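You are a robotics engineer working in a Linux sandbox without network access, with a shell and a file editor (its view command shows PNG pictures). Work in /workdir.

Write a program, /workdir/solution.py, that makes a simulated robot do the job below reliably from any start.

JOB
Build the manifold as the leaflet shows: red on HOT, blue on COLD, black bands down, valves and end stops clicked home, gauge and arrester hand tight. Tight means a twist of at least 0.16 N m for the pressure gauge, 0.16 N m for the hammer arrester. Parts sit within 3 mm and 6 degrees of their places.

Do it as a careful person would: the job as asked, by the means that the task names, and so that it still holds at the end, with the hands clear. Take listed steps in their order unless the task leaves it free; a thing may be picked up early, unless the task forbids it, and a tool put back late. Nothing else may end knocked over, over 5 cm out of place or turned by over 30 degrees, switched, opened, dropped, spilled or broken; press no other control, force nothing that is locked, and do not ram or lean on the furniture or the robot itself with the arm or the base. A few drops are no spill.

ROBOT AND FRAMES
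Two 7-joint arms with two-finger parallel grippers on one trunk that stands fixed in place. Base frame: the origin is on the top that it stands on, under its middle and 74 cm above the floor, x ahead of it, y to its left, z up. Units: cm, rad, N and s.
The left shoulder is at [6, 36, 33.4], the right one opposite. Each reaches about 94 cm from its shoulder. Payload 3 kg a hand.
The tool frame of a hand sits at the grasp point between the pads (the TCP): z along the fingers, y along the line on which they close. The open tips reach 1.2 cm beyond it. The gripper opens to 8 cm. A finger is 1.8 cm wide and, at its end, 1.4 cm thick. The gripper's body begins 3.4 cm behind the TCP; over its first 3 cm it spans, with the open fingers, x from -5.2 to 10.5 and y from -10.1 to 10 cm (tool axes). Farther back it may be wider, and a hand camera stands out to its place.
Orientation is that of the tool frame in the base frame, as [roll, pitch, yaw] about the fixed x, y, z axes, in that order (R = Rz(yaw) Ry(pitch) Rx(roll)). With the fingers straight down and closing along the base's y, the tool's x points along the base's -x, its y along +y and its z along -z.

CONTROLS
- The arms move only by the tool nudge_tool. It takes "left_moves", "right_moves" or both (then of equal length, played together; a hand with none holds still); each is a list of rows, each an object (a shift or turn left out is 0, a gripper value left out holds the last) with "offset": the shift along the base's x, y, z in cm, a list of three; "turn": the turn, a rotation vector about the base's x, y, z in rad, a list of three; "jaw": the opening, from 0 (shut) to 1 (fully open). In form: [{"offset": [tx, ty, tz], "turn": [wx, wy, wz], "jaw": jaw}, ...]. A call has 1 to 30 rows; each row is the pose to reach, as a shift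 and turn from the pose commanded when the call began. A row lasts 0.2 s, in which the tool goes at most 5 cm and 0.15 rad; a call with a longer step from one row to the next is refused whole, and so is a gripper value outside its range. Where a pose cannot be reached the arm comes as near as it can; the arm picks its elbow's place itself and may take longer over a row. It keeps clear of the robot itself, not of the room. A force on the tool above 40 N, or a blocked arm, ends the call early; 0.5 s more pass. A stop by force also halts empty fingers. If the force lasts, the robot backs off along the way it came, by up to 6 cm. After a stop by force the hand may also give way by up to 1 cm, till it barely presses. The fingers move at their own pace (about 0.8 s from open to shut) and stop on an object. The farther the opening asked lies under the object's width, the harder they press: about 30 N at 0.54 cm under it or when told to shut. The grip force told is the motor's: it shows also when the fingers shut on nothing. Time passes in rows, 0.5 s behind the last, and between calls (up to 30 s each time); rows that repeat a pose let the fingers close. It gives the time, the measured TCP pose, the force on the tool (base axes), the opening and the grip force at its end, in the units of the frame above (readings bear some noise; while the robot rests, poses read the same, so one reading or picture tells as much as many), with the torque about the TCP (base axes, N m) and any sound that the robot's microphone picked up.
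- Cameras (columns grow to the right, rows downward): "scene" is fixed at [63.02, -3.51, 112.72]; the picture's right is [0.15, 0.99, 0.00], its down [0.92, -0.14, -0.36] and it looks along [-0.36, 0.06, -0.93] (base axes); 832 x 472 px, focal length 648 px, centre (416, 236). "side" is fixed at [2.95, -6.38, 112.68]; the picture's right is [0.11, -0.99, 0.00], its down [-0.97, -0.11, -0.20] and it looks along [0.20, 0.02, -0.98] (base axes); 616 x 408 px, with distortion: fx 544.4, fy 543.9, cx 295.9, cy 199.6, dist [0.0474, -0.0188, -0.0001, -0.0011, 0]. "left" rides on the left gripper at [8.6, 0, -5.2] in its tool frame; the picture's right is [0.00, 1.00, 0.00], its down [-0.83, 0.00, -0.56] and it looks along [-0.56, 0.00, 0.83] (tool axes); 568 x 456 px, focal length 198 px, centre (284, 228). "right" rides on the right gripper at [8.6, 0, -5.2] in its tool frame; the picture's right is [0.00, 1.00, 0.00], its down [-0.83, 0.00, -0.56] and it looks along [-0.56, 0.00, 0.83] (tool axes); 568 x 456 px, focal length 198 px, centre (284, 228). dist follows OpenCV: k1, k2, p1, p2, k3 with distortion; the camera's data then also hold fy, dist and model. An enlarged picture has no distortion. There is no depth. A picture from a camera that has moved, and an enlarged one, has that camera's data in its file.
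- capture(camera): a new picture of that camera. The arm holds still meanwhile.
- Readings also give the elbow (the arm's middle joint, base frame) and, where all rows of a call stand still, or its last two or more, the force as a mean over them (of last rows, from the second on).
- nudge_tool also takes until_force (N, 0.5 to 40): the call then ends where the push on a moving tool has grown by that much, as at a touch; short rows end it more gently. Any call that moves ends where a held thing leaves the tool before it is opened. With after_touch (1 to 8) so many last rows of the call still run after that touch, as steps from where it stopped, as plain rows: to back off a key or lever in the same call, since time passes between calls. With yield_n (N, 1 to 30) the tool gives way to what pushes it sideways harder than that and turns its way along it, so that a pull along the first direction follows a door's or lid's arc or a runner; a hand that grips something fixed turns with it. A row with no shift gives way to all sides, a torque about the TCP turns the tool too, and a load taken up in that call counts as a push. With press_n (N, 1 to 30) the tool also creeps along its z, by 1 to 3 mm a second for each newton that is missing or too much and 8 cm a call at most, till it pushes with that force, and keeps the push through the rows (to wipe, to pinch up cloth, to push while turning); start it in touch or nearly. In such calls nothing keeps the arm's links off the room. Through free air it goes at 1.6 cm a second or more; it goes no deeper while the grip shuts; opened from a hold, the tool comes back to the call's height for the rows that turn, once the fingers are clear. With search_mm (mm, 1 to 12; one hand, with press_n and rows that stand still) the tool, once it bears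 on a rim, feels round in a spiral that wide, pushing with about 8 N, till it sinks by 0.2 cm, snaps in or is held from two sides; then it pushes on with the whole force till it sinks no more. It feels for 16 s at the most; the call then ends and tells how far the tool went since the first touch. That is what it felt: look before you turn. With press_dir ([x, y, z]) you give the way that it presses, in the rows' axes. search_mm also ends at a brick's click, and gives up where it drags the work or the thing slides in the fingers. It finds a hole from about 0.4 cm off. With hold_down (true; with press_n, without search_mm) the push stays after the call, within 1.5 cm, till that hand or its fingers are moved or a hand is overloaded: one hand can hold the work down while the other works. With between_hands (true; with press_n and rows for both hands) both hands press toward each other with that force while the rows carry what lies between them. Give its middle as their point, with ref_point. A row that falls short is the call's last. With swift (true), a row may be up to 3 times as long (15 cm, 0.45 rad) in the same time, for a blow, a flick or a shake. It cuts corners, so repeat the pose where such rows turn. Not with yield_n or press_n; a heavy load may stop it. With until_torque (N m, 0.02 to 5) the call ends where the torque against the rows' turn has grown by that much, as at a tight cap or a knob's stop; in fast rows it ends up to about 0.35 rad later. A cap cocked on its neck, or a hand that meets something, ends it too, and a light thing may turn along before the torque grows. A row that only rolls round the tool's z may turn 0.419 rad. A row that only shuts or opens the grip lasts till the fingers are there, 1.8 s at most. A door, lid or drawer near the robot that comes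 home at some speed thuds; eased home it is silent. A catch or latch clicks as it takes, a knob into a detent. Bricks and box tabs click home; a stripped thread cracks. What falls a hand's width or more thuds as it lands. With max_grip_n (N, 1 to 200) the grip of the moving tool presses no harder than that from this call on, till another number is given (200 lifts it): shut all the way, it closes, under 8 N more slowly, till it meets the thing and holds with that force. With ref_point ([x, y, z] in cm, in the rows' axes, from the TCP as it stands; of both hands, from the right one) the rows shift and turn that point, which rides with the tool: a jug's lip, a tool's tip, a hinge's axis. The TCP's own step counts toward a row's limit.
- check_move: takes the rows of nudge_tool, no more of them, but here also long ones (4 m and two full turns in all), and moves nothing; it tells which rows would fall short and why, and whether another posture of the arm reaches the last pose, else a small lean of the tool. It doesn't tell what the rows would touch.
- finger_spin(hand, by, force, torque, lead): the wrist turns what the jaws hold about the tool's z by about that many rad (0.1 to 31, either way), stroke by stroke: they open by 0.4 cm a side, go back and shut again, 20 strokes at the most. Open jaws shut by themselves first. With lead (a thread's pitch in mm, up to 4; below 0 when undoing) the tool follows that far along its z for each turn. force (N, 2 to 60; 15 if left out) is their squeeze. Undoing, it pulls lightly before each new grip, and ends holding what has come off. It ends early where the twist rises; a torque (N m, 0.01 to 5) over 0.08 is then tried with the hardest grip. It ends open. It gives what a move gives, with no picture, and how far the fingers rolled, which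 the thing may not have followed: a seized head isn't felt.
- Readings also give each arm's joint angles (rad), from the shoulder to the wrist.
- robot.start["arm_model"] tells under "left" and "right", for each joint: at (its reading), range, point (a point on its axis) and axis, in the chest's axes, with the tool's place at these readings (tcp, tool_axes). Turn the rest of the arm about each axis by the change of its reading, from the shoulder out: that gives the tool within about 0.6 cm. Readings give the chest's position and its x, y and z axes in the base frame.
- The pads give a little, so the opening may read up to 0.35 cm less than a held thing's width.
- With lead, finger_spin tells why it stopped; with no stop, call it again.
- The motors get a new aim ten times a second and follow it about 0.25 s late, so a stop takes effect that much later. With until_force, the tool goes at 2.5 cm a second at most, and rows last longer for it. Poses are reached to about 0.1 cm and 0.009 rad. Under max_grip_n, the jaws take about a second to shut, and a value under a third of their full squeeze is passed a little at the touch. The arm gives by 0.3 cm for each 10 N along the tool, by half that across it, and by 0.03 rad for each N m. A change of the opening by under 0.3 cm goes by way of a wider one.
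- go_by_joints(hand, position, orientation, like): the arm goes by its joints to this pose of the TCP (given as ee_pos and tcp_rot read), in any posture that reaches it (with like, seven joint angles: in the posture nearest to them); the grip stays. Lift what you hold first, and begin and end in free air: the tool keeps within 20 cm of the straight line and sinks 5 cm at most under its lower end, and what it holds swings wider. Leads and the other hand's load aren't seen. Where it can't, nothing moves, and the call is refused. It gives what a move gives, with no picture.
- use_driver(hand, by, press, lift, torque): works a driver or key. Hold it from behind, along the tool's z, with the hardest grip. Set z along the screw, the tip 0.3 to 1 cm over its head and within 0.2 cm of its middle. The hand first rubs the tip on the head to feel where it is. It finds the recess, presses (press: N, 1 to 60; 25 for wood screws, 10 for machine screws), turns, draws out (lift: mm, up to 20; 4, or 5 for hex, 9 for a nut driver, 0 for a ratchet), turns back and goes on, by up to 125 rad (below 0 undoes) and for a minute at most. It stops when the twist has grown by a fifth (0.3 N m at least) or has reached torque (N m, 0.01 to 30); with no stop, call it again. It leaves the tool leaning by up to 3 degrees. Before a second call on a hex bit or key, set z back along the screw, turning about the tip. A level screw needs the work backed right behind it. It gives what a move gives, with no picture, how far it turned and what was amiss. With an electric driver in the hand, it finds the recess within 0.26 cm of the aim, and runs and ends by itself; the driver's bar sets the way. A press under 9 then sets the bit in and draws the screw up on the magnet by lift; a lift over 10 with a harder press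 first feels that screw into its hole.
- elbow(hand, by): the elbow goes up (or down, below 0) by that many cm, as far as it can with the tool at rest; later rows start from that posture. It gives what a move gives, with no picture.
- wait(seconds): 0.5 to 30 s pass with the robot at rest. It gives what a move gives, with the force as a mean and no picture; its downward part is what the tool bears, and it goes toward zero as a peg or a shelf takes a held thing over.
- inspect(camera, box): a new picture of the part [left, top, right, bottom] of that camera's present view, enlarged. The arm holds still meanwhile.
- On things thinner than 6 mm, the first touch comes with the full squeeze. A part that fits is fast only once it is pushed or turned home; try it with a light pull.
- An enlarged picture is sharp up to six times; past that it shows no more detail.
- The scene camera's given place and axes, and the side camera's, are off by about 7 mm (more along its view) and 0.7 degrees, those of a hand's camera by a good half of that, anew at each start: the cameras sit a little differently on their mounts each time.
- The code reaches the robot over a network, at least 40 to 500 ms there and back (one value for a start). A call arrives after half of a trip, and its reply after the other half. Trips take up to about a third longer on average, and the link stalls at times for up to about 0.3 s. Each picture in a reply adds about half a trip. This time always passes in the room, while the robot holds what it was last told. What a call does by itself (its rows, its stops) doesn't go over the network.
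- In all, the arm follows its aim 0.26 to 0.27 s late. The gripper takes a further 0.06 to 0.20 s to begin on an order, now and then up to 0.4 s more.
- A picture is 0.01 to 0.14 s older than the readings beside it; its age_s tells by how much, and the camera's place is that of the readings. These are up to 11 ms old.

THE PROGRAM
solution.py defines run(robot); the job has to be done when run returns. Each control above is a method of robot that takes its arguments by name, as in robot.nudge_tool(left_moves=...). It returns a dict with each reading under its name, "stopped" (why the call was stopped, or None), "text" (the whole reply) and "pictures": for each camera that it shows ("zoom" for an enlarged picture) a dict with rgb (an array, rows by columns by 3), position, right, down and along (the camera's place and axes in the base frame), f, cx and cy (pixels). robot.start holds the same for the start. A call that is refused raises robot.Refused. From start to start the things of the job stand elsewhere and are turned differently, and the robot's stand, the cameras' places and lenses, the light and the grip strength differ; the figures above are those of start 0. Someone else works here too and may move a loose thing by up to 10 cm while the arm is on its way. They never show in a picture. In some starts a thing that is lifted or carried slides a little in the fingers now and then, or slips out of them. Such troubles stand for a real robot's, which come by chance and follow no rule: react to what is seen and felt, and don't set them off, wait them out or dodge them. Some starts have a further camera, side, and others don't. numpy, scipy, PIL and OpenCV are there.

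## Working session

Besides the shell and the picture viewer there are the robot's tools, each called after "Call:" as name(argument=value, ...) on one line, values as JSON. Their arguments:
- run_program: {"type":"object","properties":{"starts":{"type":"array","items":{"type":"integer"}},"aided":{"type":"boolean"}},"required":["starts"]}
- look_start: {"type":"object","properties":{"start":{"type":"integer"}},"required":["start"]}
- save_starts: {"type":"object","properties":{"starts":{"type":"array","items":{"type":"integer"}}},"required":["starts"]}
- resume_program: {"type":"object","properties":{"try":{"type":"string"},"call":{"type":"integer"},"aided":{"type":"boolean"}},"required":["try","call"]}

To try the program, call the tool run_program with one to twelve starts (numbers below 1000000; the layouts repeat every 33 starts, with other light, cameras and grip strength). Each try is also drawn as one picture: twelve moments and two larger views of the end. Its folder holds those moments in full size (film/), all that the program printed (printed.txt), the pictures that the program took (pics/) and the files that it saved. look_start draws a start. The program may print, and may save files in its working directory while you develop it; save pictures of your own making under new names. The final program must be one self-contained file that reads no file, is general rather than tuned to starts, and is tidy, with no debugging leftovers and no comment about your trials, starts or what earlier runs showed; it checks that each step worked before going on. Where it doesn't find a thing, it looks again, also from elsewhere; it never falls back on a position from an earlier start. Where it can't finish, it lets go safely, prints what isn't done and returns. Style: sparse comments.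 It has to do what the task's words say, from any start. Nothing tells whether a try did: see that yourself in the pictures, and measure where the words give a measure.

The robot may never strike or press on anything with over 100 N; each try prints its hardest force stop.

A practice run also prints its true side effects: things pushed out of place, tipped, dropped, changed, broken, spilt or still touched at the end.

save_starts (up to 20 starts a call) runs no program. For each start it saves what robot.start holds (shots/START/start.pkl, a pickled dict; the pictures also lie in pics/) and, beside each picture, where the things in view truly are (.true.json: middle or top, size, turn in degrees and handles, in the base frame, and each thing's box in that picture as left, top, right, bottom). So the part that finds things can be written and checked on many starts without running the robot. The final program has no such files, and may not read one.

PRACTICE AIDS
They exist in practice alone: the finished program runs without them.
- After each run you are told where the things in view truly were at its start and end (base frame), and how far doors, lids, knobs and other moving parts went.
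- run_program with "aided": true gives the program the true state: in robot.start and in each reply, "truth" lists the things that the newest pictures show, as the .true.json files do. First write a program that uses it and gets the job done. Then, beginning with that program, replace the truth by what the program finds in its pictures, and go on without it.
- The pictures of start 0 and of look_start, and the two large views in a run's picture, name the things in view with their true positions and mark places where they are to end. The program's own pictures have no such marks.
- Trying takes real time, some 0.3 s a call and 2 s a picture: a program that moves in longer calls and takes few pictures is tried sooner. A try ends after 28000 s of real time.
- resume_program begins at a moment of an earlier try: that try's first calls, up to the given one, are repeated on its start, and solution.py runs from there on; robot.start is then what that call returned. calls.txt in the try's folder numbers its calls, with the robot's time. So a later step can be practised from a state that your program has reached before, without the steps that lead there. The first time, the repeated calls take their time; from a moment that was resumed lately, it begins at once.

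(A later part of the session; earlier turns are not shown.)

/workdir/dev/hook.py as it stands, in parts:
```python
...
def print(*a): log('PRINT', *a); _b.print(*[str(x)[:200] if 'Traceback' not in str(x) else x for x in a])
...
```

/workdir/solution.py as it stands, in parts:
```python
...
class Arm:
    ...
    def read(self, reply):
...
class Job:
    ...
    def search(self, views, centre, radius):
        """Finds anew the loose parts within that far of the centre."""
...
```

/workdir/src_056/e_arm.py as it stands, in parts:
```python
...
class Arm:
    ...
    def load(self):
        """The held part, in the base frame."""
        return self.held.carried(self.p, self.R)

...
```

View /workdir/runs/056_start660/film.png

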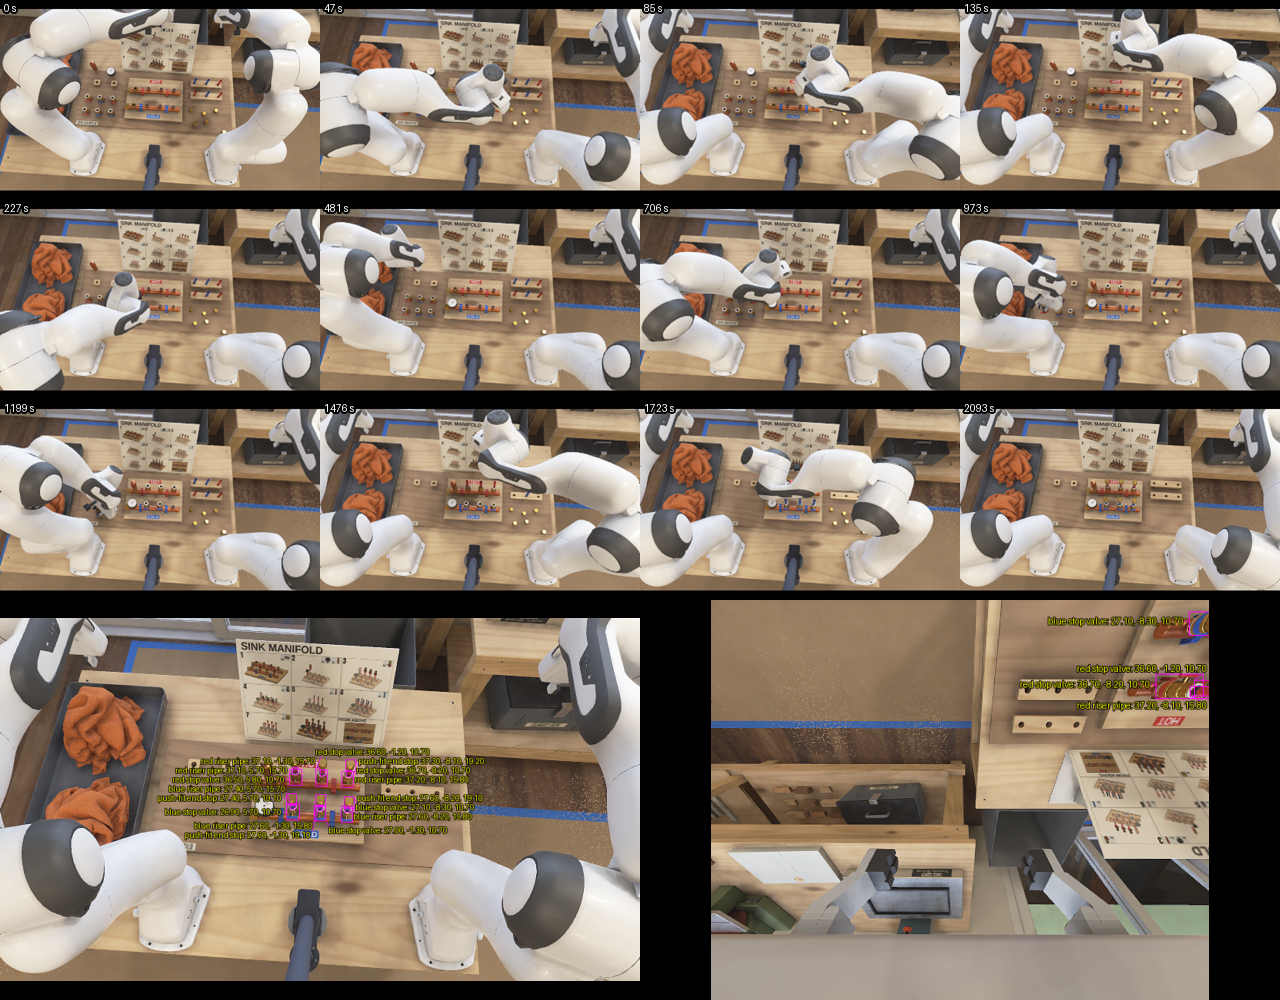

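```bash
cd /workdir && python3 - <<'E'
import glob,cv2,numpy as np,os
ims=[]
for d in sorted(glob.glob('runs/056_*')):
    f=sorted(glob.glob(d+'/film/*.png'))[-1]
    im=cv2.imread(f)
    c=im[110:270,220:420]
    c=cv2.resize(c,(480,384),interpolation=cv2.INTER_CUBIC)
    cv2.putText(c,d[-3:],(5,22),0,0.7,(0,255,255),2)
    ims.append(c)
rows=[np.hstack(ims[i:i+4]) for i in range(0,12,4)]
cv2.imwrite('/tmp/end056.png',np.vstack(rows))
E
for d in runs/056_*; do echo $d $(ls $d/pics/*.png | sed 's#.*/##' | sort -n | tail -5); done; tail -25 runs/056_start660/calls.txt | cut -c1-200
```

```text
runs/056_start660 1154_zoom.png 1164_zoom.png 1187_zoom.png 1193_zoom.png 1199_zoom.png
runs/056_start663 1305_zoom.png 1315_zoom.png 1345_zoom.png 1349_zoom.png 1354_zoom.png
runs/056_start666 1220_zoom.png 1225_zoom.png 1240_zoom.png 1245_zoom.png 1250_zoom.png
runs/056_start672 1150_zoom.png 1161_zoom.png 1184_zoom.png 1189_zoom.png 1193_zoom.png
runs/056_start673 1384_zoom.png 1394_zoom.png 1419_zoom.png 1426_zoom.png 1430_zoom.png
runs/056_start678 1445_zoom.png 1455_zoom.png 1483_zoom.png 1488_zoom.png 1493_zoom.png
runs/056_start679 1262_zoom.png 1268_zoom.png 1284_zoom.png 1288_zoom.png 1293_zoom.png
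runs/056_start681 1147_zoom.png 1156_zoom.png 1179_zoom.png 1184_zoom.png 1188_zoom.png
runs/056_start683 1234_zoom.png 1244_zoom.png 1263_zoom.png 1267_zoom.png 1271_zoom.png
runs/056_start686 1184_zoom.png 1188_zoom.png 1200_zoom.png 1204_zoom.png 1208_zoom.png
runs/056_start688 1143_zoom.png 1153_zoom.png 1179_zoom.png 1185_zoom.png 1190_zoom.png
runs/056_start691 1274_zoom.png 1278_zoom.png 1292_zoom.png 1297_zoom.png 1302_zoom.png
1115 2052.8 s nudge_tool
1116 2054.3 s nudge_tool
1117 2055.8 s nudge_tool
1118 2057.4 s nudge_tool
1119 2059.1 s nudge_tool
1120 2059.5 s check_move
1121 2061.7 s nudge_tool
1122 2063.8 s nudge_tool
1123 2064.2 s inspect
1124 2064.7 s check_move
1125 2066.0 s nudge_tool
1126 2069.5 s nudge_tool
1127 2073.0 s nudge_tool
1128 2074.7 s nudge_tool
1129 2075.0 s inspect
1130 2075.6 s check_move
1131 2076.8 s nudge_tool
1132 2080.3 s nudge_tool
1133 2083.8 s nudge_tool
1134 2085.5 s nudge_tool
1135 2085.8 s inspect
1136 2086.5 s check_move
1137 2089.5 s nudge_tool
1138 2091.0 s nudge_tool
1139 2093.0 s go_by_joints
```

View /tmp/end056.png

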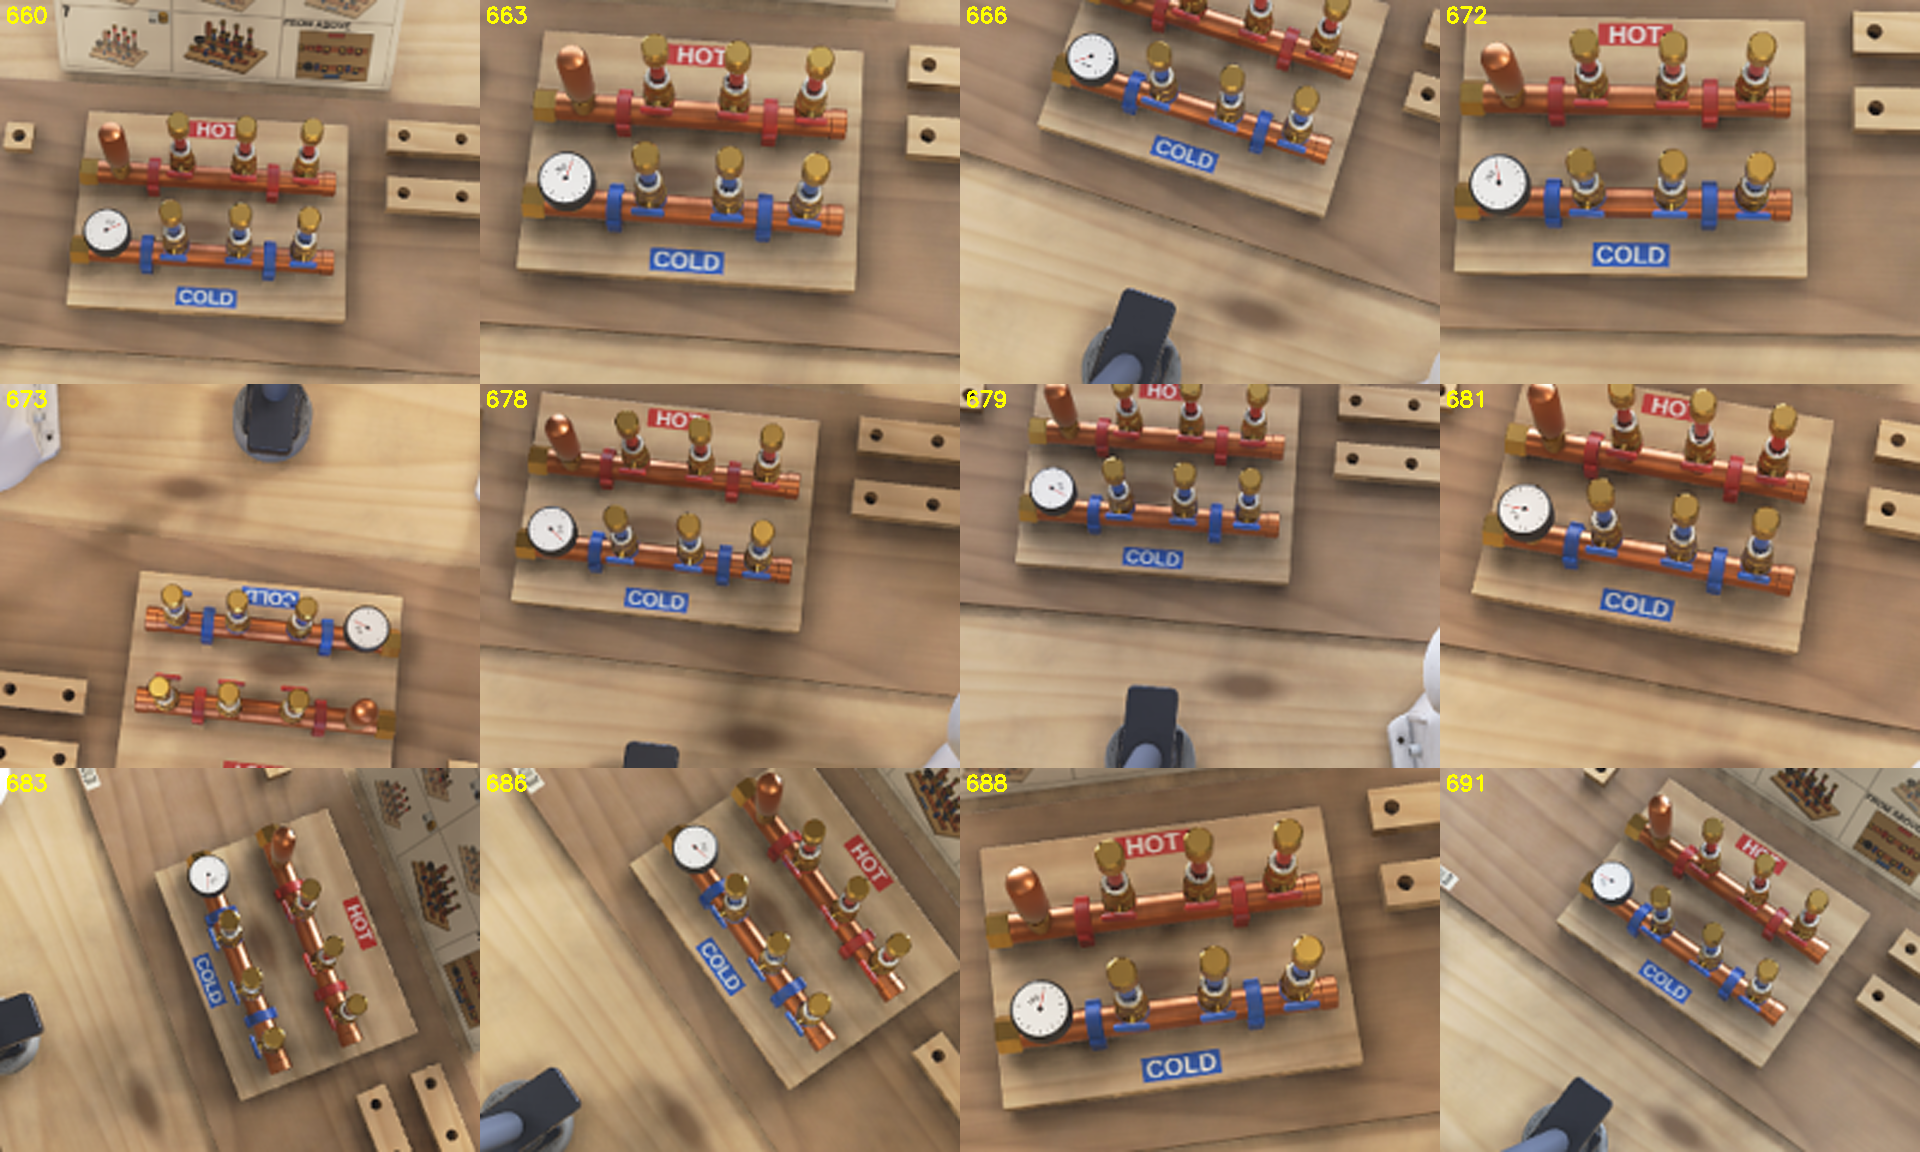

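```bash
cd /workdir && python3 - <<'E'
import glob,cv2,numpy as np,os
for k,name in ((-1,'a'),(-2,'b')):
    ims=[]
    for d in sorted(glob.glob('runs/056_*')):
        fs=sorted(glob.glob(d+'/pics/*zoom.png'),key=lambda f:int(os.path.basename(f).split('_')[0]))
        im=cv2.imread(fs[k])
        c=cv2.resize(im,(480,400),interpolation=cv2.INTER_AREA)
        cv2.putText(c,d[-3:],(5,22),0,0.7,(0,255,255),2)
        ims.append(c)
    print(im.shape)
    rows=[np.hstack(ims[i:i+4]) for i in range(0,12,4)]
    cv2.imwrite('/tmp/end056%s.png'%name,np.vstack(rows))
E
```

```text
(456, 568, 3)
(456, 568, 3)
```

View /tmp/end056a.png

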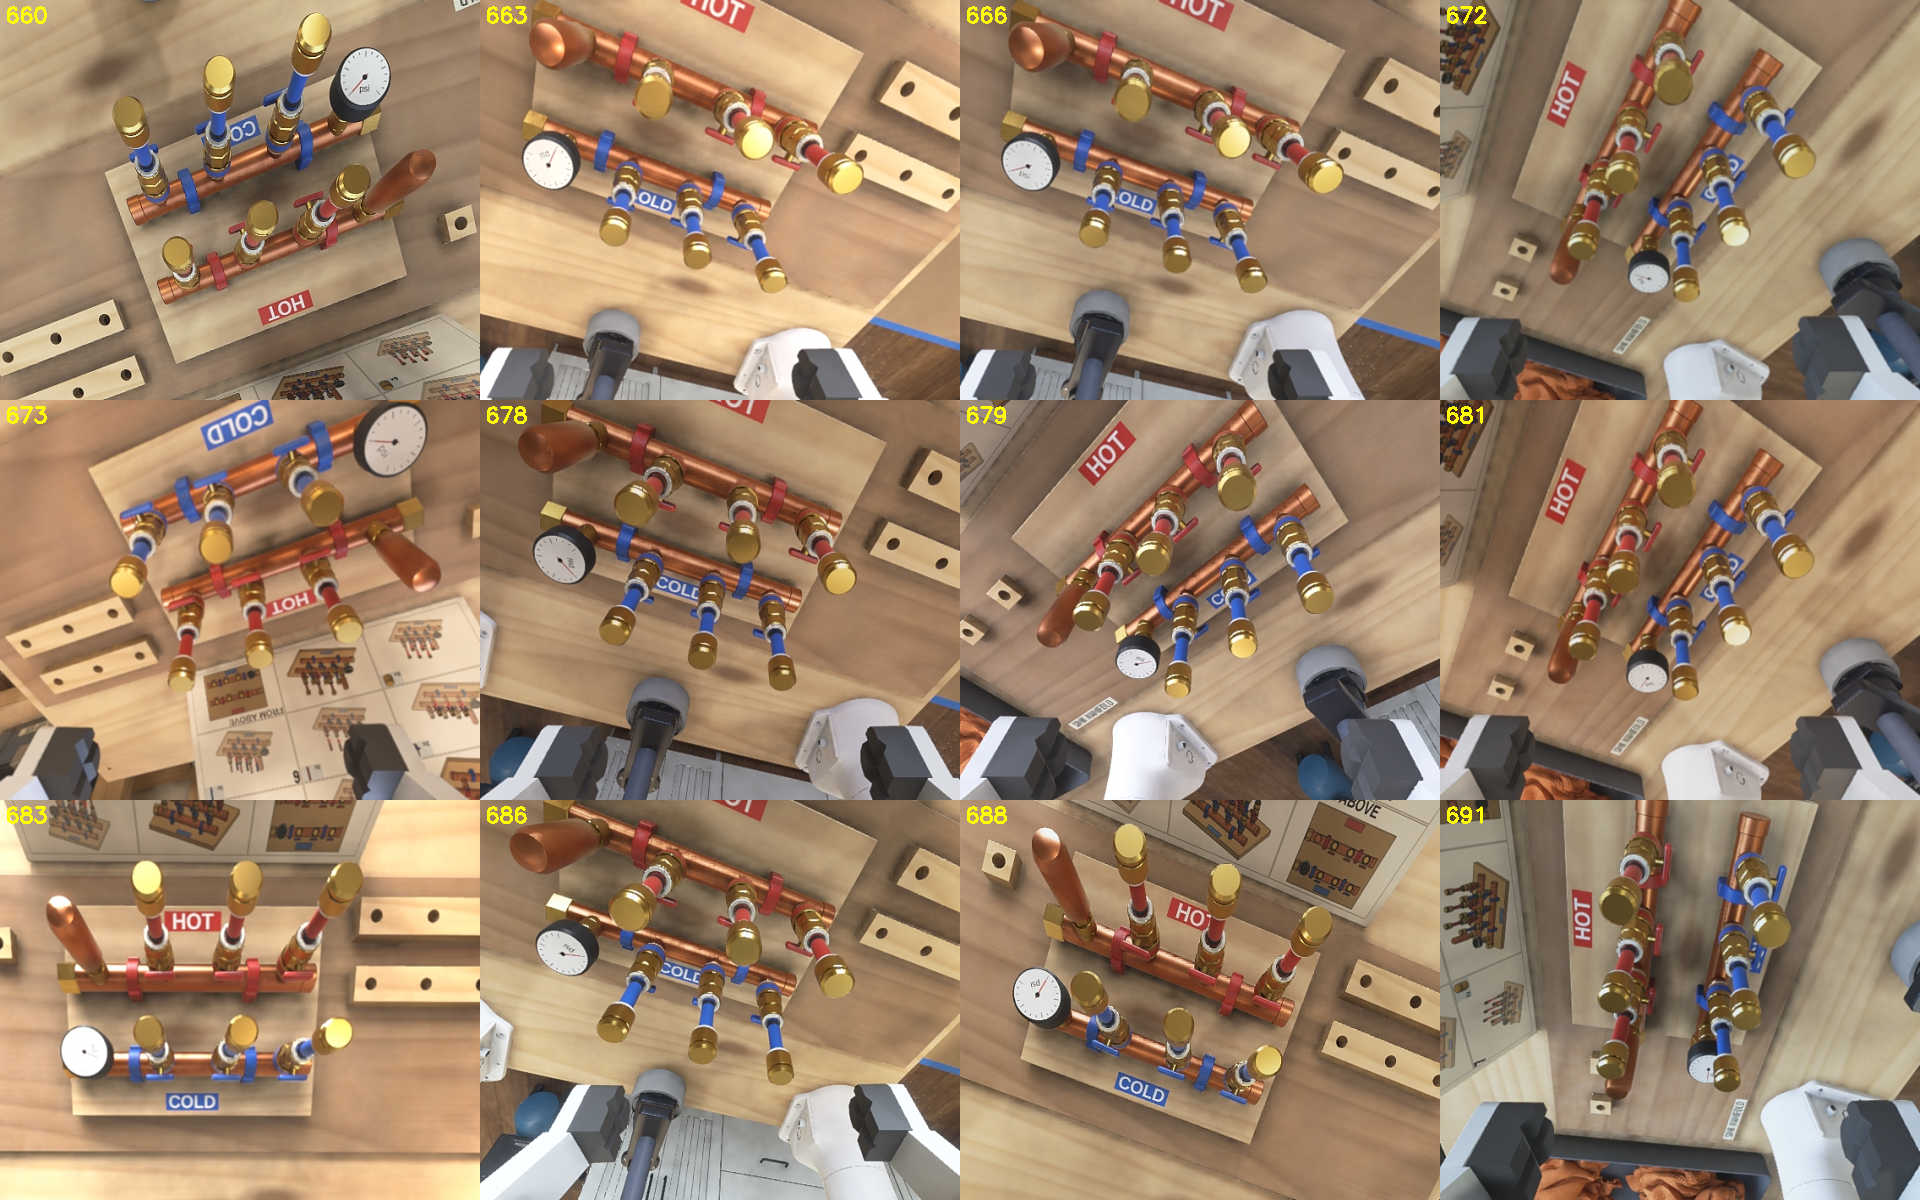

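```bash
cd /workdir && cat runs/056_start660/pics/1199_zoom.json; echo; grep -n "def " solution.py | head -220
```

```text
{"position": [43.24, -7.53, 43.84], "right": [0.3393, 0.9407, -0.0017], "down": [0.9309, -0.3355, 0.1443], "along": [0.1352, -0.0506, -0.9896], "f": 371.8, "cx": 251.2, "cy": 427.4, "age_s": 0.048}
17:def unit(v):
22:def turn(vector):
26:def rotvec(matrix):
30:def wrap(angle):
34:def heading(angle):
38:def bearing(v):
42:def frame(z, x):
49:def swing(a, b):
54:def every(*values):
59:def box(low, high, grow=0.0):
63:def tool(yaw, lean=0.0):
75:def ramp(x, low, high):
79:def chroma(rgb):
84:def hand_boxes(width, grow=0.0):
97:    def __init__(self):
101:    def place(self, p, R, error=None):
107:    def __init__(self, camera, p, R, width, picture):
114:    def settle(self):
118:    def light(self):
124:    def materials(self, rgb):
136:    def project(self, points):
140:    def onto(self, uv, z):
145:    def trust(self, points):
151:    def sees(self, points):
154:    def cells(self, uv):
157:    def shows(self, uv):
162:    def cover(self, hulls):
169:    def pixels(self, points):
172:    def colours(self, points):
176:def sample(image, uv):
184:def plane(low, high, step, z):
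189:def ring(inner, outer, step):
202:    def __init__(self, name, *stack, sunk=0.0):
206:    def cast(self, origins, rays):
222:    def looks(self):
240:    def rims(self):
246:    def outline(self, eye):
261:def spread(mask, count):
295:    def at(self, height):
299:    def middle(self):
303:    def top(self):
307:    def upright(self):
311:    def standing(self):
314:    def carried(self, p, R):
318:    def within(self, p, R):
321:    def tool_for(self, hold):
326:    def shifted(self, by):
329:    def reversed(self):
332:    def gaps(self, ground):
337:    def hulls(self, grow=0.0):
362:    def __init__(self, views, known, ground):
370:    def explain(self, part):
375:    def seeds(self, low, high):
397:    def best_views(self, point):
401:    def score(self, shape, middles, axes, chosen, only=None):
419:    def try_shape(self, shape, seed, chosen):
444:    def merit(self, part):
455:    def parts(self, seeds, shapes):
481:def all_hulls(parts, grow=0.0):
485:def settle(guess, views, others, ground):
487:    def fitted(*poses):
490:    def sunk(fit):
502:def dress(part, views, lead=0.0):
512:    def shown(left_out):
525:def true_handle(part, views, others, ground):
535:def edge_offsets(part, view, reach, hidden, ground):
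559:def refine(part, views, others, ground, give, axes=np.eye(3), reach=0.4):
582:def likeness(poses, views, others):
603:def hiding(part, view, others):
607:def behind_part(hull, part, view):
638:    def at(self, local):
641:    def fittings(self):
647:    def hulls(self):
653:def find_board(view):
672:def stub_centre(view, guess, reach):
694:def calibrate(views, board):
706:        def misfit(x):
724:def find_leaflet(views, board):
729:    def agreement(foot, slope, part=np.s_[:]):
762:    def __init__(self, what, place=None):
772:    def __init__(self, robot, name):
780:    def read(self, reply):
789:    def rows(self, poses):
797:    def move(self, p=None, R=None, pace=4.0, rest=0, opening=None, **options):
815:    def home_in(self, p, R, tolerance=0.04):
822:    def lower(self, p, R, above, below):
831:    def press(self, force, p=None, R=None, rest=4, **options):
834:    def unload(self):
841:    def is_caught(self, travel=0.34):
852:    def jaws(self, opening):
855:    def squeeze(self, force):
859:    def load(self):
864:    def contortion(self):
867:    def unwind(self, p):
875:    def can_follow(self, poses):
878:    def look(self, point=None, half=None):
892:    def wrist(self, p, R):
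899:    def posture(self, p, R):
905:    def wrist_room(self, bench, p, R):
909:    def margin(self, points, p, R):
917:    def strain(self, p, R):
930:    def outside(self, p, R, radius, start=None):
938:    def routes(self, p, R, bench):
947:        def rooms(passed, wide=False):
950:        def clear_above(low, high):
953:        def clear_across(passed):
973:    def bumped(self, p, R):
977:    def follow(self, legs, opening=None):
991:def along(poses):
998:def hand_skin():
1010:def hand_points(*widths):
1015:def ride(points, p, R):
1023:    def __init__(self, hulls):
1030:    def grown(self, margin):
1033:    def height(self, image, points):
1037:    def room(self, points, p, R, wide=False):
1077:def sweep_costs(arm, bench, p, R, widths):
1090:def margin_costs(margin):
1094:def viewpoints(arm, target, bench, eyes, count):
1113:def upright_lean(axis):
1118:def endwise(hold):
1122:def breadth(hold):
1127:def squared(hold):
1133:def seat_costs(arm, goal, bench):
1142:def with_leeway(cost, shape):
1147:def pad_contact(stretch, foot, axis):
1153:def hand_choices(arm, part, plain):
1175:def grasps(arm, part, bench, seating, plain=True):
1224:def end_grasps(arm, part, bench):
1237:def resting_places(arm, bench, board, away_from):
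1296:    def takes(self, part):
1299:    def aim(self):
1305:    def gap(self, part):
1309:    def error(self):
1317:def leaflet_steps(board):
1319:    def seat(shape, x, y, colour=None, below=None):
1332:    def __init__(self, robot):
1340:    def seats(self):
1343:    def things(self, without=()):
1346:    def bench(self, without=(), extra=()):
1349:    def seat_bench(self, seat):
1352:    def occluders(self, part):
1358:    def park(self, arm):
1365:    def use(self, arm):
1371:    def way(self, arm, p, R, back=0):
1380:    def go(self, p, R, opening=None, arm=None):
1387:    def let_go(self, opening=None):
1395:    def look_at(self, target, half, count):
1409:    def find_jig(self):
1428:    def stub_views(self, arm, board):
1437:    def survey(self, views=()):
1449:    def search(self, views, centre, radius):
1461:    def missing(self):
1465:    def look_again(self, seat):
1474:    def search_near(self, place):
1480:    def confirm(self, part, views):
1495:    def check_hold(self):
1516:    def track(self, views, pairs=()):
1533:        def misfit(x):
1544:    def inspect(self, seats):
1570:    def seatings(self, seat):
1574:    def options(self, parts, seatings, benches):
1576:        def ranked(part, arm, plain):
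1584:        def both(plain):
1593:    def choose(self, parts, seat):
1603:    def take_hold(self, grasp, force=FULL):
1625:    def pick(self, grasp):
1631:    def set_down(self, seat, away_from=()):
1656:    def insert(self, seat, plans=3):
1664:        def pose(spin, rise=0.0):
1667:        def fit_to_insert():
1696:    def catch(self, seat):
1699:    def press_home(self, seat):
1711:    def start_thread(self):
1721:    def screw_home(self, seat):
1741:    def tighten(self, force):
1752:    def grip_in_seat(self, seat):
1787:    def persist(self, action, seat):
1804:    def fit(self, seat):
1824:    def make_fast(self, seat, caught):
1839:    def make_room(self, seat):
1844:        def blockers(grasp):
1856:    def bring_out(self, seat):
1869:    def build(self):
1887:    def finish(self):
1906:def grounded(part):
1913:def run(robot):
```

```bash
cd /workdir && python3 - <<'E'
import glob,cv2,numpy as np,os,json
def cam(f):
    j=json.load(open(f[:-4]+'.json')); return j
def proj(j,P):
    d=np.atleast_2d(P)-j['position']; z=d@j['along']
    return np.c_[j['cx']+j['f']*(d@j['right'])/z, j['cy']+j['f']*(d@j['down'])/z]
def strip(im,j,x,y):
    e=np.array(j['position'])[:2]-[x,y]; e/=np.linalg.norm(e); s=np.array([-e[1],e[0],0])
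    zz,ss=np.meshgrid(np.linspace(22,9.5,250),np.linspace(-2.4,2.4,96),indexing='ij')
    P=np.array([x,y,0])+ss[...,None]*s+zz[...,None]*[0,0,1]
    uv=proj(j,P.reshape(-1,3)).reshape(250,96,2).astype(np.float32)
    ok=(uv[...,0].min()>0)&(uv[...,0].max()<568)&(uv[...,1].min()>0)&(uv[...,1].max()<456)
    return cv2.remap(im,uv[...,0],uv[...,1],cv2.INTER_CUBIC),ok
out=[]
for d in sorted(glob.glob('runs/056_*')):
    fs=sorted(glob.glob(d+'/pics/*zoom.png'),key=lambda f:int(os.path.basename(f).split('_')[0]))[-3:]
    V=[(cv2.imread(f),cam(f)) for f in fs]
    best=None
    for cx,cy in ((32.5,-1.5),(37.5,-1.5),(37.5,-6.5)):
        sc=0
        for im,j in V:
            for dy in (-7,0,7):
                s,ok=strip(im,j,cx-4.8,cy+dy); s=s[90:160,30:66].astype(float)
                sc+=((s[...,0]>1.5*s[...,2])).mean()
        if best is None or sc>best[0]: best=(sc,cx,cy)
    _,cx,cy=best; row=[]
    for dx in (4.8,-4.8):
        for dy in (-7,0,7):
            c=[]
            for im,j in V:
                s,ok=strip(im,j,cx+dx,cy+dy); p=np.array(j['position'])-[cx+dx,cy+dy,15]
                c.append((ok*np.hypot(*p[:2])/p[2],len(c),s))
            row.append(max(c)[2])
    r=np.hstack(row+[np.zeros((250,10,3),np.uint8)]); cv2.putText(r,d[-3:],(2,16),0,0.55,(0,255,255),2); out.append(r)
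cv2.imwrite('/tmp/bands.png',np.vstack([np.hstack(out[i:i+3]) for i in range(0,12,3)]))
E
```

```text
(no output)
```

View /tmp/bands.png

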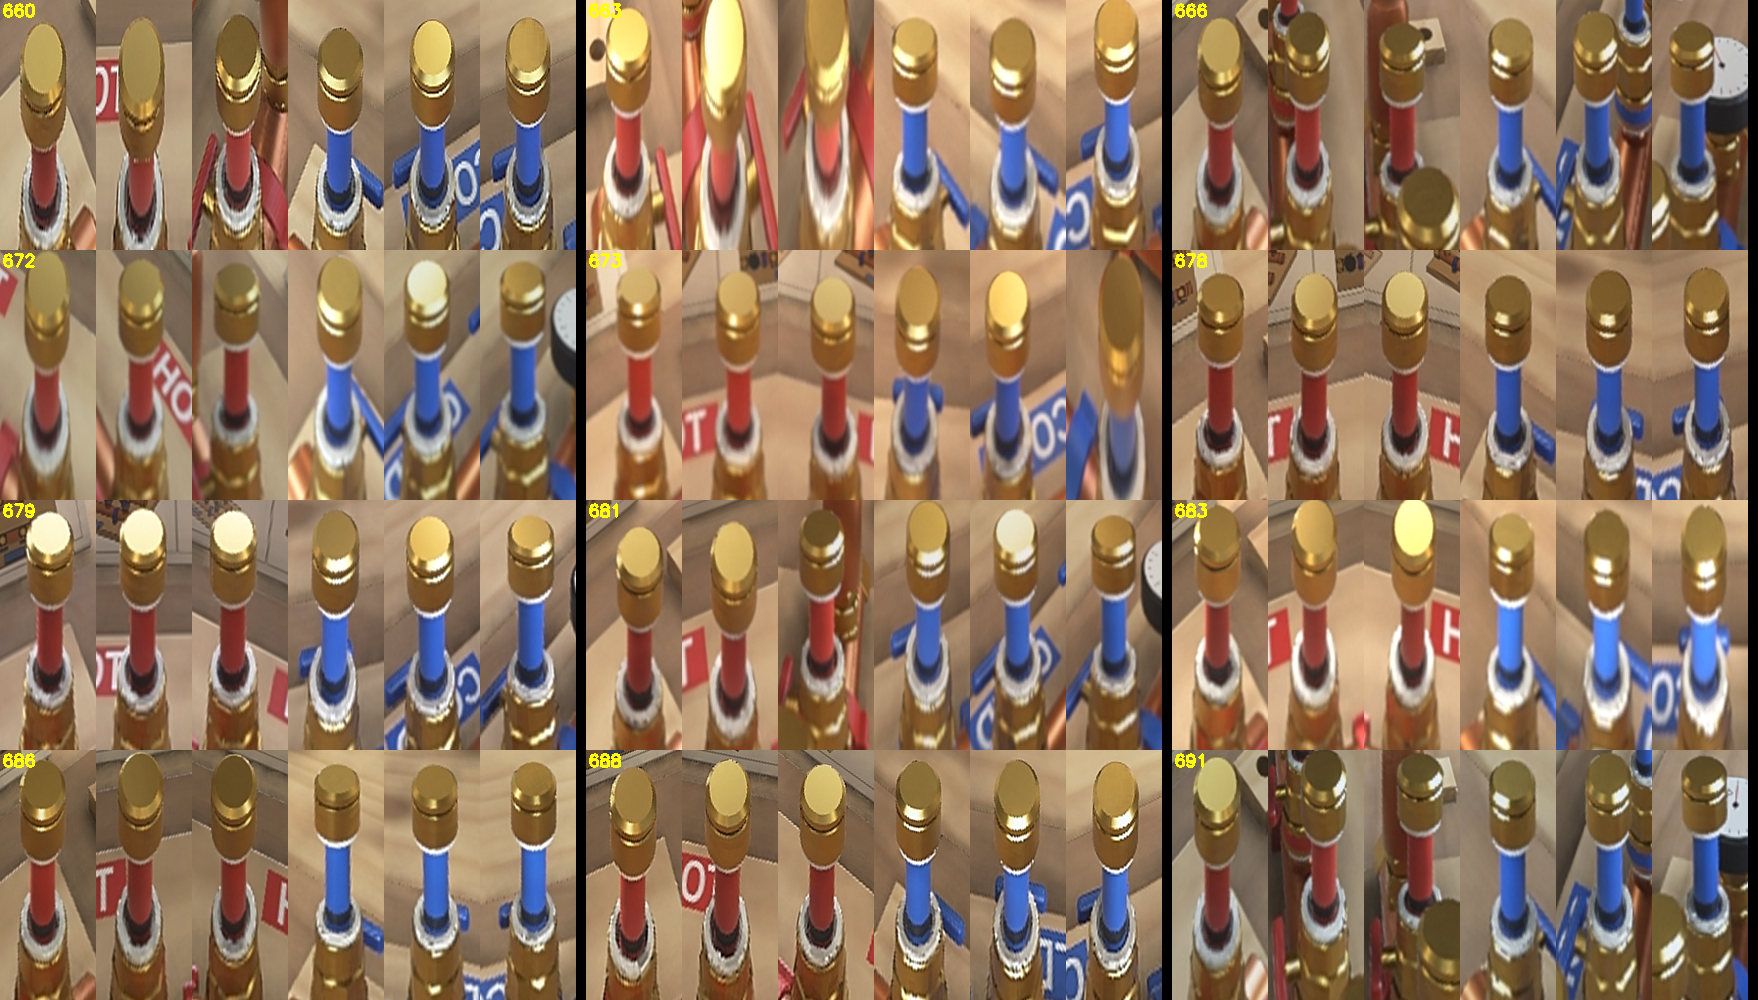

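```bash
cd /workdir && python3 -m pyflakes solution.py 2>&1 | head; python3 - <<'E'
import ast,re,collections
s=open('solution.py').read(); t=ast.parse(s)
names=[]
for n in ast.walk(t):
    if isinstance(n,(ast.FunctionDef,ast.ClassDef)): names.append(n.name)
for n in t.body:
    if isinstance(n,ast.Assign):
        for x in ast.walk(n.targets[0]):
            if isinstance(x,ast.Name): names.append(x.id)
print([n for n in names if len(re.findall(r'\b'+n+r'\b',s))<2])
print(max(len(l) for l in s.splitlines()))
print([l for l in s.splitlines() if re.search(r'open\(|pickle|truth|imwrite|print\(|sleep',l)])
E
sed -n 1,360p solution.py
```

```text
python3.13: No module named pyflakes
['run']
156
['            print(f"The {self.name} arm keeps its posture: {refusal}")', '                print(f"{seat.name}: {setback}")', '                print(setback)', '            print(f"Stopped: {trouble}")', '    print(f"Not done: {\', \'.join(undone)}" if undone else "The manifold is built.")']
"""Builds the push-fit sink manifold with two arms, guided by the hand cameras. Units: cm, rad, N."""
from contextlib import suppress
from dataclasses import dataclass, replace
from functools import cache, cached_property
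from heapq import merge
from itertools import islice, product

import cv2
import numpy as np
from scipy import ndimage as ndi
from scipy.optimize import least_squares
from scipy.spatial.transform import Rotation as Rot

UP = np.array([0.0, 0.0, 1.0])


def unit(v):
    v = np.asarray(v, float)
    return v / (np.linalg.norm(v, axis=-1, keepdims=True) + 1e-12)


def turn(vector):
    return Rot.from_rotvec(vector).as_matrix()


def rotvec(matrix):
    return Rot.from_matrix(matrix).as_rotvec()


def wrap(angle):
    return (angle + np.pi) % (2 * np.pi) - np.pi


def heading(angle):
    return np.stack([np.cos(angle), np.sin(angle), np.zeros_like(angle, float)], -1)


def bearing(v):
    return np.arctan2(v[..., 1], v[..., 0])


def frame(z, x):
    """Axes with the given z, and x as near the given one as it can be."""
    z = unit(z)
    y = unit(np.cross(z, x))
    return np.stack([np.cross(y, z), y, z], -1)


def swing(a, b):
    """The shortest turn from one direction to another."""
    return turn(unit(np.cross(a, b)) * np.arctan2(np.linalg.norm(np.cross(a, b)), a @ b))


def every(*values):
    """All combinations, as one array for each argument."""
    return [axis.ravel() for axis in np.meshgrid(*values, indexing="ij")]


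def box(low, high, grow=0.0):
    return np.array(list(product(*zip(np.subtract(low, grow), np.add(high, grow)))))


def tool(yaw, lean=0.0):
    """Fingers down, the camera looking towards yaw; a positive lean lifts the camera."""
    return turn(np.multiply.outer(yaw, UP)) @ np.diag([-1.0, 1.0, -1.0]) @ turn(np.multiply.outer(lean, [0, 1, 0]))


# ---------------------------------------------------------------- pictures

LENS_PLACE = np.array([8.6, 0.0, -5.15])
LENS_AXES = frame([-0.563, 0.0, 0.8265], [0.0, 1.0, 0.0])
BRASS, COPPER, RED, BLUE, WHITE, BLACK, PAINT, BORE, WOOD = range(9)


def ramp(x, low, high):
    return np.clip((x - low) / (high - low), 0, 1)


def chroma(rgb):
    log = np.log(np.float32(rgb) + 12)
    return log[..., :2] - log[..., 1:]


def hand_boxes(width, grow=0.0):
    """The gripper in its tool frame: the fingers, the palm, and then what lies behind the camera."""
    half = width / 2
    finger = [box([-0.9, half, -0.8], [0.9, half + 1.4, 1.2], grow), box([-1.05, half, -3.6], [1.05, half + 2.6, -0.8], grow)]
    return [*finger, *(piece * [1, -1, 1] for piece in finger), box([-2.0, -10.3, -5.5], [2.0, 10.3, -3.5], grow),
            box([-3.1, -10.3, -12], [3.1, 10.3, -5.5], grow), box([-3.6, -1.6, -8.5], [10.8, 1.6, -3.4], grow),
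            box([-5.3, -1.6, -8.5], [-3.6, 1.6, -4.45], grow), box([-4.0, -9.5, -17], [4.0, 9.5, -12], grow),
            box([-4.5, -4.5, -26], [4.5, 4.5, -12], grow)]


class Camera:
    """A hand camera: the error of its mount and the colour that it gives bare wood."""

    def __init__(self):
        self.error = np.zeros(6)
        self.wood = np.zeros(2)

    def place(self, p, R, error=None):
        error = self.error if error is None else error
        return p + R @ (LENS_PLACE + LENS_AXES @ error[:3]), R @ LENS_AXES @ turn(error[3:])


class View:
    def __init__(self, camera, p, R, width, picture):
        self.camera, self.p, self.R = camera, p, R
        self.f, self.centre = float(picture["f"]), np.float32([picture["cx"], picture["cy"]])
        self.rgb = cv2.GaussianBlur(np.ascontiguousarray(picture["rgb"], np.uint8), (0, 0), 0.6)
        self.settle()
        self.blind = self.cover([p + hull @ R.T for hull in hand_boxes(width, 0.12)[:5]])

    def settle(self):
        self.eye, self.axes = self.camera.place(self.p, self.R)

    @cached_property
    def light(self):
        """How bright wood is in this picture."""
        pixels = self.rgb[::6, ::6].reshape(-1, 3)
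        off = np.linalg.norm(chroma(pixels) - self.camera.wood, axis=1)
        return float(np.median(pixels[off <= max(0.12, np.quantile(off, 0.05)), 1]))

    def materials(self, rgb):
        """How far each pixel looks like brass, copper, red, blue, white, black, or none of them."""
        a, b = np.moveaxis(chroma(rgb) - np.float32(self.camera.wood), -1, 0)
        light = np.log((np.float32(rgb[..., 1]) + 12) / (self.light + 12))
        red, blue = ramp(a - 2 * np.maximum(b, 0), 0.25, 0.45), ramp(-b, 0.27, 0.42)
        brass = ramp(b, 0.1, 0.27) * ramp(b - a, -0.05, 0.1)
        copper = ramp(a, 0.13, 0.25) * ramp(a - b, -0.05, 0.08) * (1 - red)
        white = ramp(-a - b, 0.1, 0.24) * ramp(light, -0.25, 0.1) * (1 - blue)
        black = ramp(-light - 1.2 * (a + b), 0.4, 0.8) * ramp(-light, 0.1, 0.3) * (1 - blue)
        classes = [brass, copper, red, blue, white, black]
        return np.stack(classes + [np.maximum(1 - sum(classes), 0)], -1)

    def project(self, points):
        local = (points - self.eye.astype(points.dtype)) @ self.axes.astype(points.dtype)
        return self.centre + local[..., :2] * (self.f / np.maximum(local[..., 2:], 0.1))

    def onto(self, uv, z):
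        """Where the line of sight through a pixel comes down to that height."""
        ray = self.axes @ np.r_[uv - self.centre, self.f]
        return self.eye + ray * (z - self.eye[2]) / ray[2]

    def trust(self, points):
        """High where the view is sharp and steep enough to tell what stands there."""
        offset = self.eye - points
        distance = np.linalg.norm(offset, axis=-1)
        return np.minimum(self.f / distance / 10, 1) ** 2 * ramp(offset[..., 2] / distance, 0.2, 0.6)

    def sees(self, points):
        return self.shows(self.project(points))

    def cells(self, uv):
        return uv[..., 0].astype(int).clip(0, self.rgb.shape[1] - 1), uv[..., 1].astype(int).clip(0, self.rgb.shape[0] - 1)

    def shows(self, uv):
        """Inside the picture and clear of the hand itself."""
        u, v = self.cells(uv)
        return (u > 0) & (v > 0) & (u < self.rgb.shape[1] - 1) & (v < self.rgb.shape[0] - 1) & ~self.blind[v, u]

    def cover(self, hulls):
        mask = np.zeros(self.rgb.shape[:2], np.uint8)
        for hull in hulls:
            if ((hull - self.eye) @ self.axes[:, 2]).min() > 0.5:
                cv2.fillConvexPoly(mask, cv2.convexHull(np.rint(self.project(hull) - 0.5).astype(np.int32)), 1)
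        return mask > 0

    def pixels(self, points):
        return sample(self.rgb, self.project(points))

    def colours(self, points):
        return self.materials(self.pixels(points)) * self.sees(points)[..., None]


def sample(image, uv):
    flat = (uv.reshape(-1, 2) - 0.5).astype(np.float32)
    count = len(flat)
    flat = np.resize(flat, (count // 500 + 1, 500, 2))
    out = cv2.remap(image, flat, None, cv2.INTER_LINEAR, borderMode=cv2.BORDER_REPLICATE)
    return np.float32(out.reshape(flat.size // 2, -1)[:count]).reshape(uv.shape[:-1] + image.shape[2:])


def plane(low, high, step, z):
    x, y = np.meshgrid(np.arange(low[0], high[0], step), np.arange(low[1], high[1], step), indexing="ij")
    return np.stack([x, y, np.full_like(x, z)], -1)


def ring(inner, outer, step):
    x = np.arange(-int(outer / step), int(outer / step) + 1) * step
    r = np.hypot(*np.meshgrid(x, x))
    kernel = ((r >= inner) & (r <= outer)).astype(np.float32)
    return kernel / kernel.sum()


# ---------------------------------------------------------------- the parts


class Shape:
    """A stack of cylinders (from, to, radius, side colour, end colour) along z, measured from the foot."""

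    def __init__(self, name, *stack, sunk=0.0):
        self.name, self.stack, self.sunk = name, np.array(stack, float), sunk
        self.length, self.radius = self.stack[:, 1].max(), self.stack[:, 2].max()

    def cast(self, origins, rays):
        """How far each ray goes till it meets the shape, and the colour there (WOOD where it passes by)."""
        low, high, r, side, end = self.stack.T
        origins, rays = np.broadcast_arrays(origins, rays + 1e-9)
        flat = (rays[:, :2] ** 2).sum(1, keepdims=True)
        nearest = -(rays[:, :2] * origins[:, :2]).sum(1, keepdims=True) / flat
        square = r ** 2 - ((origins[:, :2] + nearest * rays[:, :2]) ** 2).sum(1, keepdims=True)
        half = np.sqrt(np.maximum(square, 0) / flat)
        ends = (np.stack([low, high])[:, None] - origins[:, 2:]) / rays[:, 2:]
        enter = np.maximum(nearest - half, ends.min(0))
        enter[(square < 0) | (enter > np.minimum(nearest + half, ends.max(0)))] = np.inf
        collet = (end == BORE) & ((nearest + half - ends.min(0)) * np.abs(rays[:, 2:]) < 0.24)
        colour = np.where(nearest - half > ends.min(0), side, np.where(collet, WHITE, end))[np.arange(len(rays)), enter.argmin(1)]
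        return enter.min(1), np.where(np.isinf(enter.min(1)), WOOD, colour).astype(int)

    @cached_property
    def looks(self):
        """Seen from each of TILTS: points spread over the shape and around it, their colours, and its area."""
        step, reach = 0.08, np.hypot(self.length / 2, self.radius) + 0.6
        grid = plane((-reach, -self.radius - 0.6), (reach, self.radius + 0.6), step, 20.0)
        points, colours, areas = [], [], []
        for tilt in TILTS:
            R = turn([0, tilt, 0])
            origins = grid.reshape(-1, 3) @ R.T
            depth, colour = self.cast(origins + UP * self.length / 2, -R[:, 2])
            gap, nearest = ndi.distance_transform_edt(np.isinf(depth).reshape(grid.shape[:2]), step, return_indices=True)
            nearest = np.ravel_multi_index(nearest, gap.shape).ravel()
            picks = np.r_[spread(gap == 0, INSIDE), spread((gap > 0.2) & (gap < 0.55), AROUND)]
            points.append(origins[picks] - depth[nearest[picks], None] * R[:, 2])
            colours.append(colour[nearest[picks]])
            areas.append((gap == 0).sum() * step ** 2)
        return np.float32(points), np.array(colours), np.array(areas)

    @cached_property
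    def rims(self):
        """Points along every circle on the shape, and the circles' directions there."""
        circles = {(z, r) for z in self.stack[:, :2].ravel() for low, high, r in self.stack[:, :3] if low <= z <= high}
        spokes = [(z, r, heading(np.linspace(0, 2 * np.pi, int(36 * r), endpoint=False))) for z, r in sorted(circles)]
        return np.concatenate([out * r + UP * z for z, r, out in spokes]), np.cross(UP, np.concatenate([out for _, _, out in spokes]))

    def outline(self, eye):
        """The edges seen from the eye: points, directions across them, and the colours before and behind."""
        points, along = ([a] for a in self.rims)
        for low, high, r in self.stack[:, :3]:
            for side in (-1, 1):
                out = heading(bearing(eye) + side * np.arccos(min(1, r / np.hypot(*eye[:2]))))
                points.append(out * r + np.outer(np.arange(low + 0.1, high, 0.17), UP))
                along.append(np.tile(UP, (len(points[-1]), 1)))
        points, along = np.concatenate(points), np.concatenate(along)
        across = unit(np.cross(points - eye, along))
        (near, before), (far, behind) = (self.cast(eye, points + shift * across - eye) for shift in (-0.002, 0.002))
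        shown = (before != behind) & (np.abs(np.minimum(near, far) - 1) * np.linalg.norm(eye) < 0.4)
        return points[shown], across[shown], before[shown], behind[shown]


def spread(mask, count):
    """Flat indices of so many cells, evenly over the mask."""
    fractions = np.outer(np.arange(60 * count), [0.7548777, 0.5698403]) % 1
    cells = np.ravel_multi_index((fractions * mask.shape).astype(int).T, mask.shape)
    return np.resize(cells[mask.ravel()[cells]], count)


TILTS, INSIDE, AROUND = np.linspace(0, np.pi, 25), 110, 40
THREAD = [(0, 1.1, 0.63, BRASS, BRASS), (1.1, 1.9, 0.93, BRASS, BRASS)]
GAUGE = Shape("gauge", *THREAD, (1.9, 3.35, 0.5, BRASS, BRASS), (3.35, 5.2, 2.47, BLACK, BLACK), (5.2, 5.5, 2.22, BLACK, WHITE),
              sunk=1.9)
ARRESTER = Shape("arrester", *THREAD, (1.9, 2.8, 1.0, COPPER, COPPER), (2.8, 9.05, 1.37, COPPER, COPPER),
                 (9.05, 9.65, 1.11, COPPER, COPPER), (9.65, 9.95, 0.7, COPPER, COPPER), sunk=1.9)
VALVE = Shape("valve", (0, 0.25, 1.2, WHITE, WHITE), (0.25, 2.1, 1.35, BRASS, BRASS), (0.65, 1.52, 1.42, PAINT, PAINT),
              (2.1, 4.1, 1.32, BRASS, BRASS), (4.1, 5.75, 1.12, BRASS, BRASS), (5.75, 5.98, 1.1, WHITE, WHITE),
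              (-0.01, 5.99, 0.66, BORE, BORE))
RISER = Shape("riser", (0, 7.8, 0.45, PAINT, PAINT), (0.13, 7.67, 0.615, PAINT, PAINT), (2.0, 2.48, 0.63, BLACK, BLACK), sunk=1.9)
STOP = Shape("end stop", (0, 0.25, 1.05, WHITE, WHITE), (0.25, 2.3, 1.15, BRASS, BRASS), (2.3, 2.5, 1.05, BRASS, BRASS),
             (-0.01, 1.0, 0.66, BORE, BORE))
THREADED = (GAUGE, ARRESTER)
SHAPES = (*THREADED, VALVE, RISER, STOP)
HANDLE = Shape("handle", (0, 3.0, 0.15, PAINT, PAINT), (0.12, 2.88, 0.29, PAINT, PAINT))
HANDLE_POINTS = np.array(every([2.05, 2.35], np.linspace(-1.35, 1.35, 10), [2.85, 3.1, 3.35])).T


@dataclass(eq=False)
class Part:
    """A shape at its foot p, with axes R: z along it, and for a valve x towards the handle."""
    shape: Shape
    p: np.ndarray
    R: np.ndarray
    colour: int = None
    match: float = 0.0

    def at(self, height):
        return self.p + self.R[:, 2] * height

    @property
    def middle(self):
        return self.at(self.shape.length / 2)

    @property
    def top(self):
        return self.at(self.shape.length)

    @property
    def upright(self):
        return self.R[2, 2] > 0.97

    @property
    def standing(self):
        return abs(self.R[2, 2]) > 0.97

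    def carried(self, p, R):
        """From a tool's frame into the base frame."""
        return replace(self, p=p + R @ self.p, R=R @ self.R)

    def within(self, p, R):
        return self.carried(-p @ R, R.T)

    def tool_for(self, hold):
        """The tool's pose that has the part here, if it is held so."""
        R = self.R @ hold.R.T
        return self.p - R @ hold.p, R

    def shifted(self, by):
        return replace(self, p=self.p + by)

    def reversed(self):
        return replace(self, p=self.top, R=self.R * [1, -1, -1])

    def gaps(self, ground):
        """How far it is over the ground where it comes nearest, and over the lowest ground under it."""
        points = np.concatenate(self.hulls())
        return (points[:, 2] - ground.height(ground.tight, points)).min(), points[:, 2].min() - ground.height(ground.bare, points).min()

    def hulls(self, grow=0.0):
        """Its convex pieces, each as points around it."""
        spokes = heading(np.linspace(0, 2 * np.pi, 16, endpoint=False))
        pieces = [np.r_[spokes * (r + grow) + UP * (low - grow), spokes * (r + grow) + UP * (high + grow)]
                  for low, high, r in self.shape.stack[:, :3]]
        if self.shape is VALVE:
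            pieces.append(box([1.0, -1.5, 2.6], [2.5, 1.5, 3.6], grow))
        return [self.p + piece @ self.R.T for piece in pieces]


# What a pixel that looks like each material (columns) says for a surface of each material (rows).
WORTH = np.float32([[1.0, 0.4, 0.0, 0.0, 0.5, 0.3, -0.8],
                    [0.0, 1.0, 0.2, -0.8, 0.2, 0.0, -0.8],
                    [-0.3, 0.1, 1.0, -0.8, -0.3, 0.0, -0.8],
                    [-0.3, -0.5, -0.8, 1.0, -0.3, 0.0, -0.8],
                    [0.1, -0.3, -0.3, -0.3, 1.0, 0.0, -0.5],
                    [0.0, -0.2, 0.0, 0.0, -0.2, 1.0, -0.6],
                    [-0.2, -0.1, 1.0, 1.0, -0.2, 0.0, -0.8],
                    [0.6, 0.3, 0.0, 0.0, 0.0, 1.0, -0.3],
                    [-0.5, -0.5, -0.5, -0.5, 0.0, 0.0, 1.0]])


class Search:
    """Finds parts by trying poses of their shapes against the colours in several views."""
```

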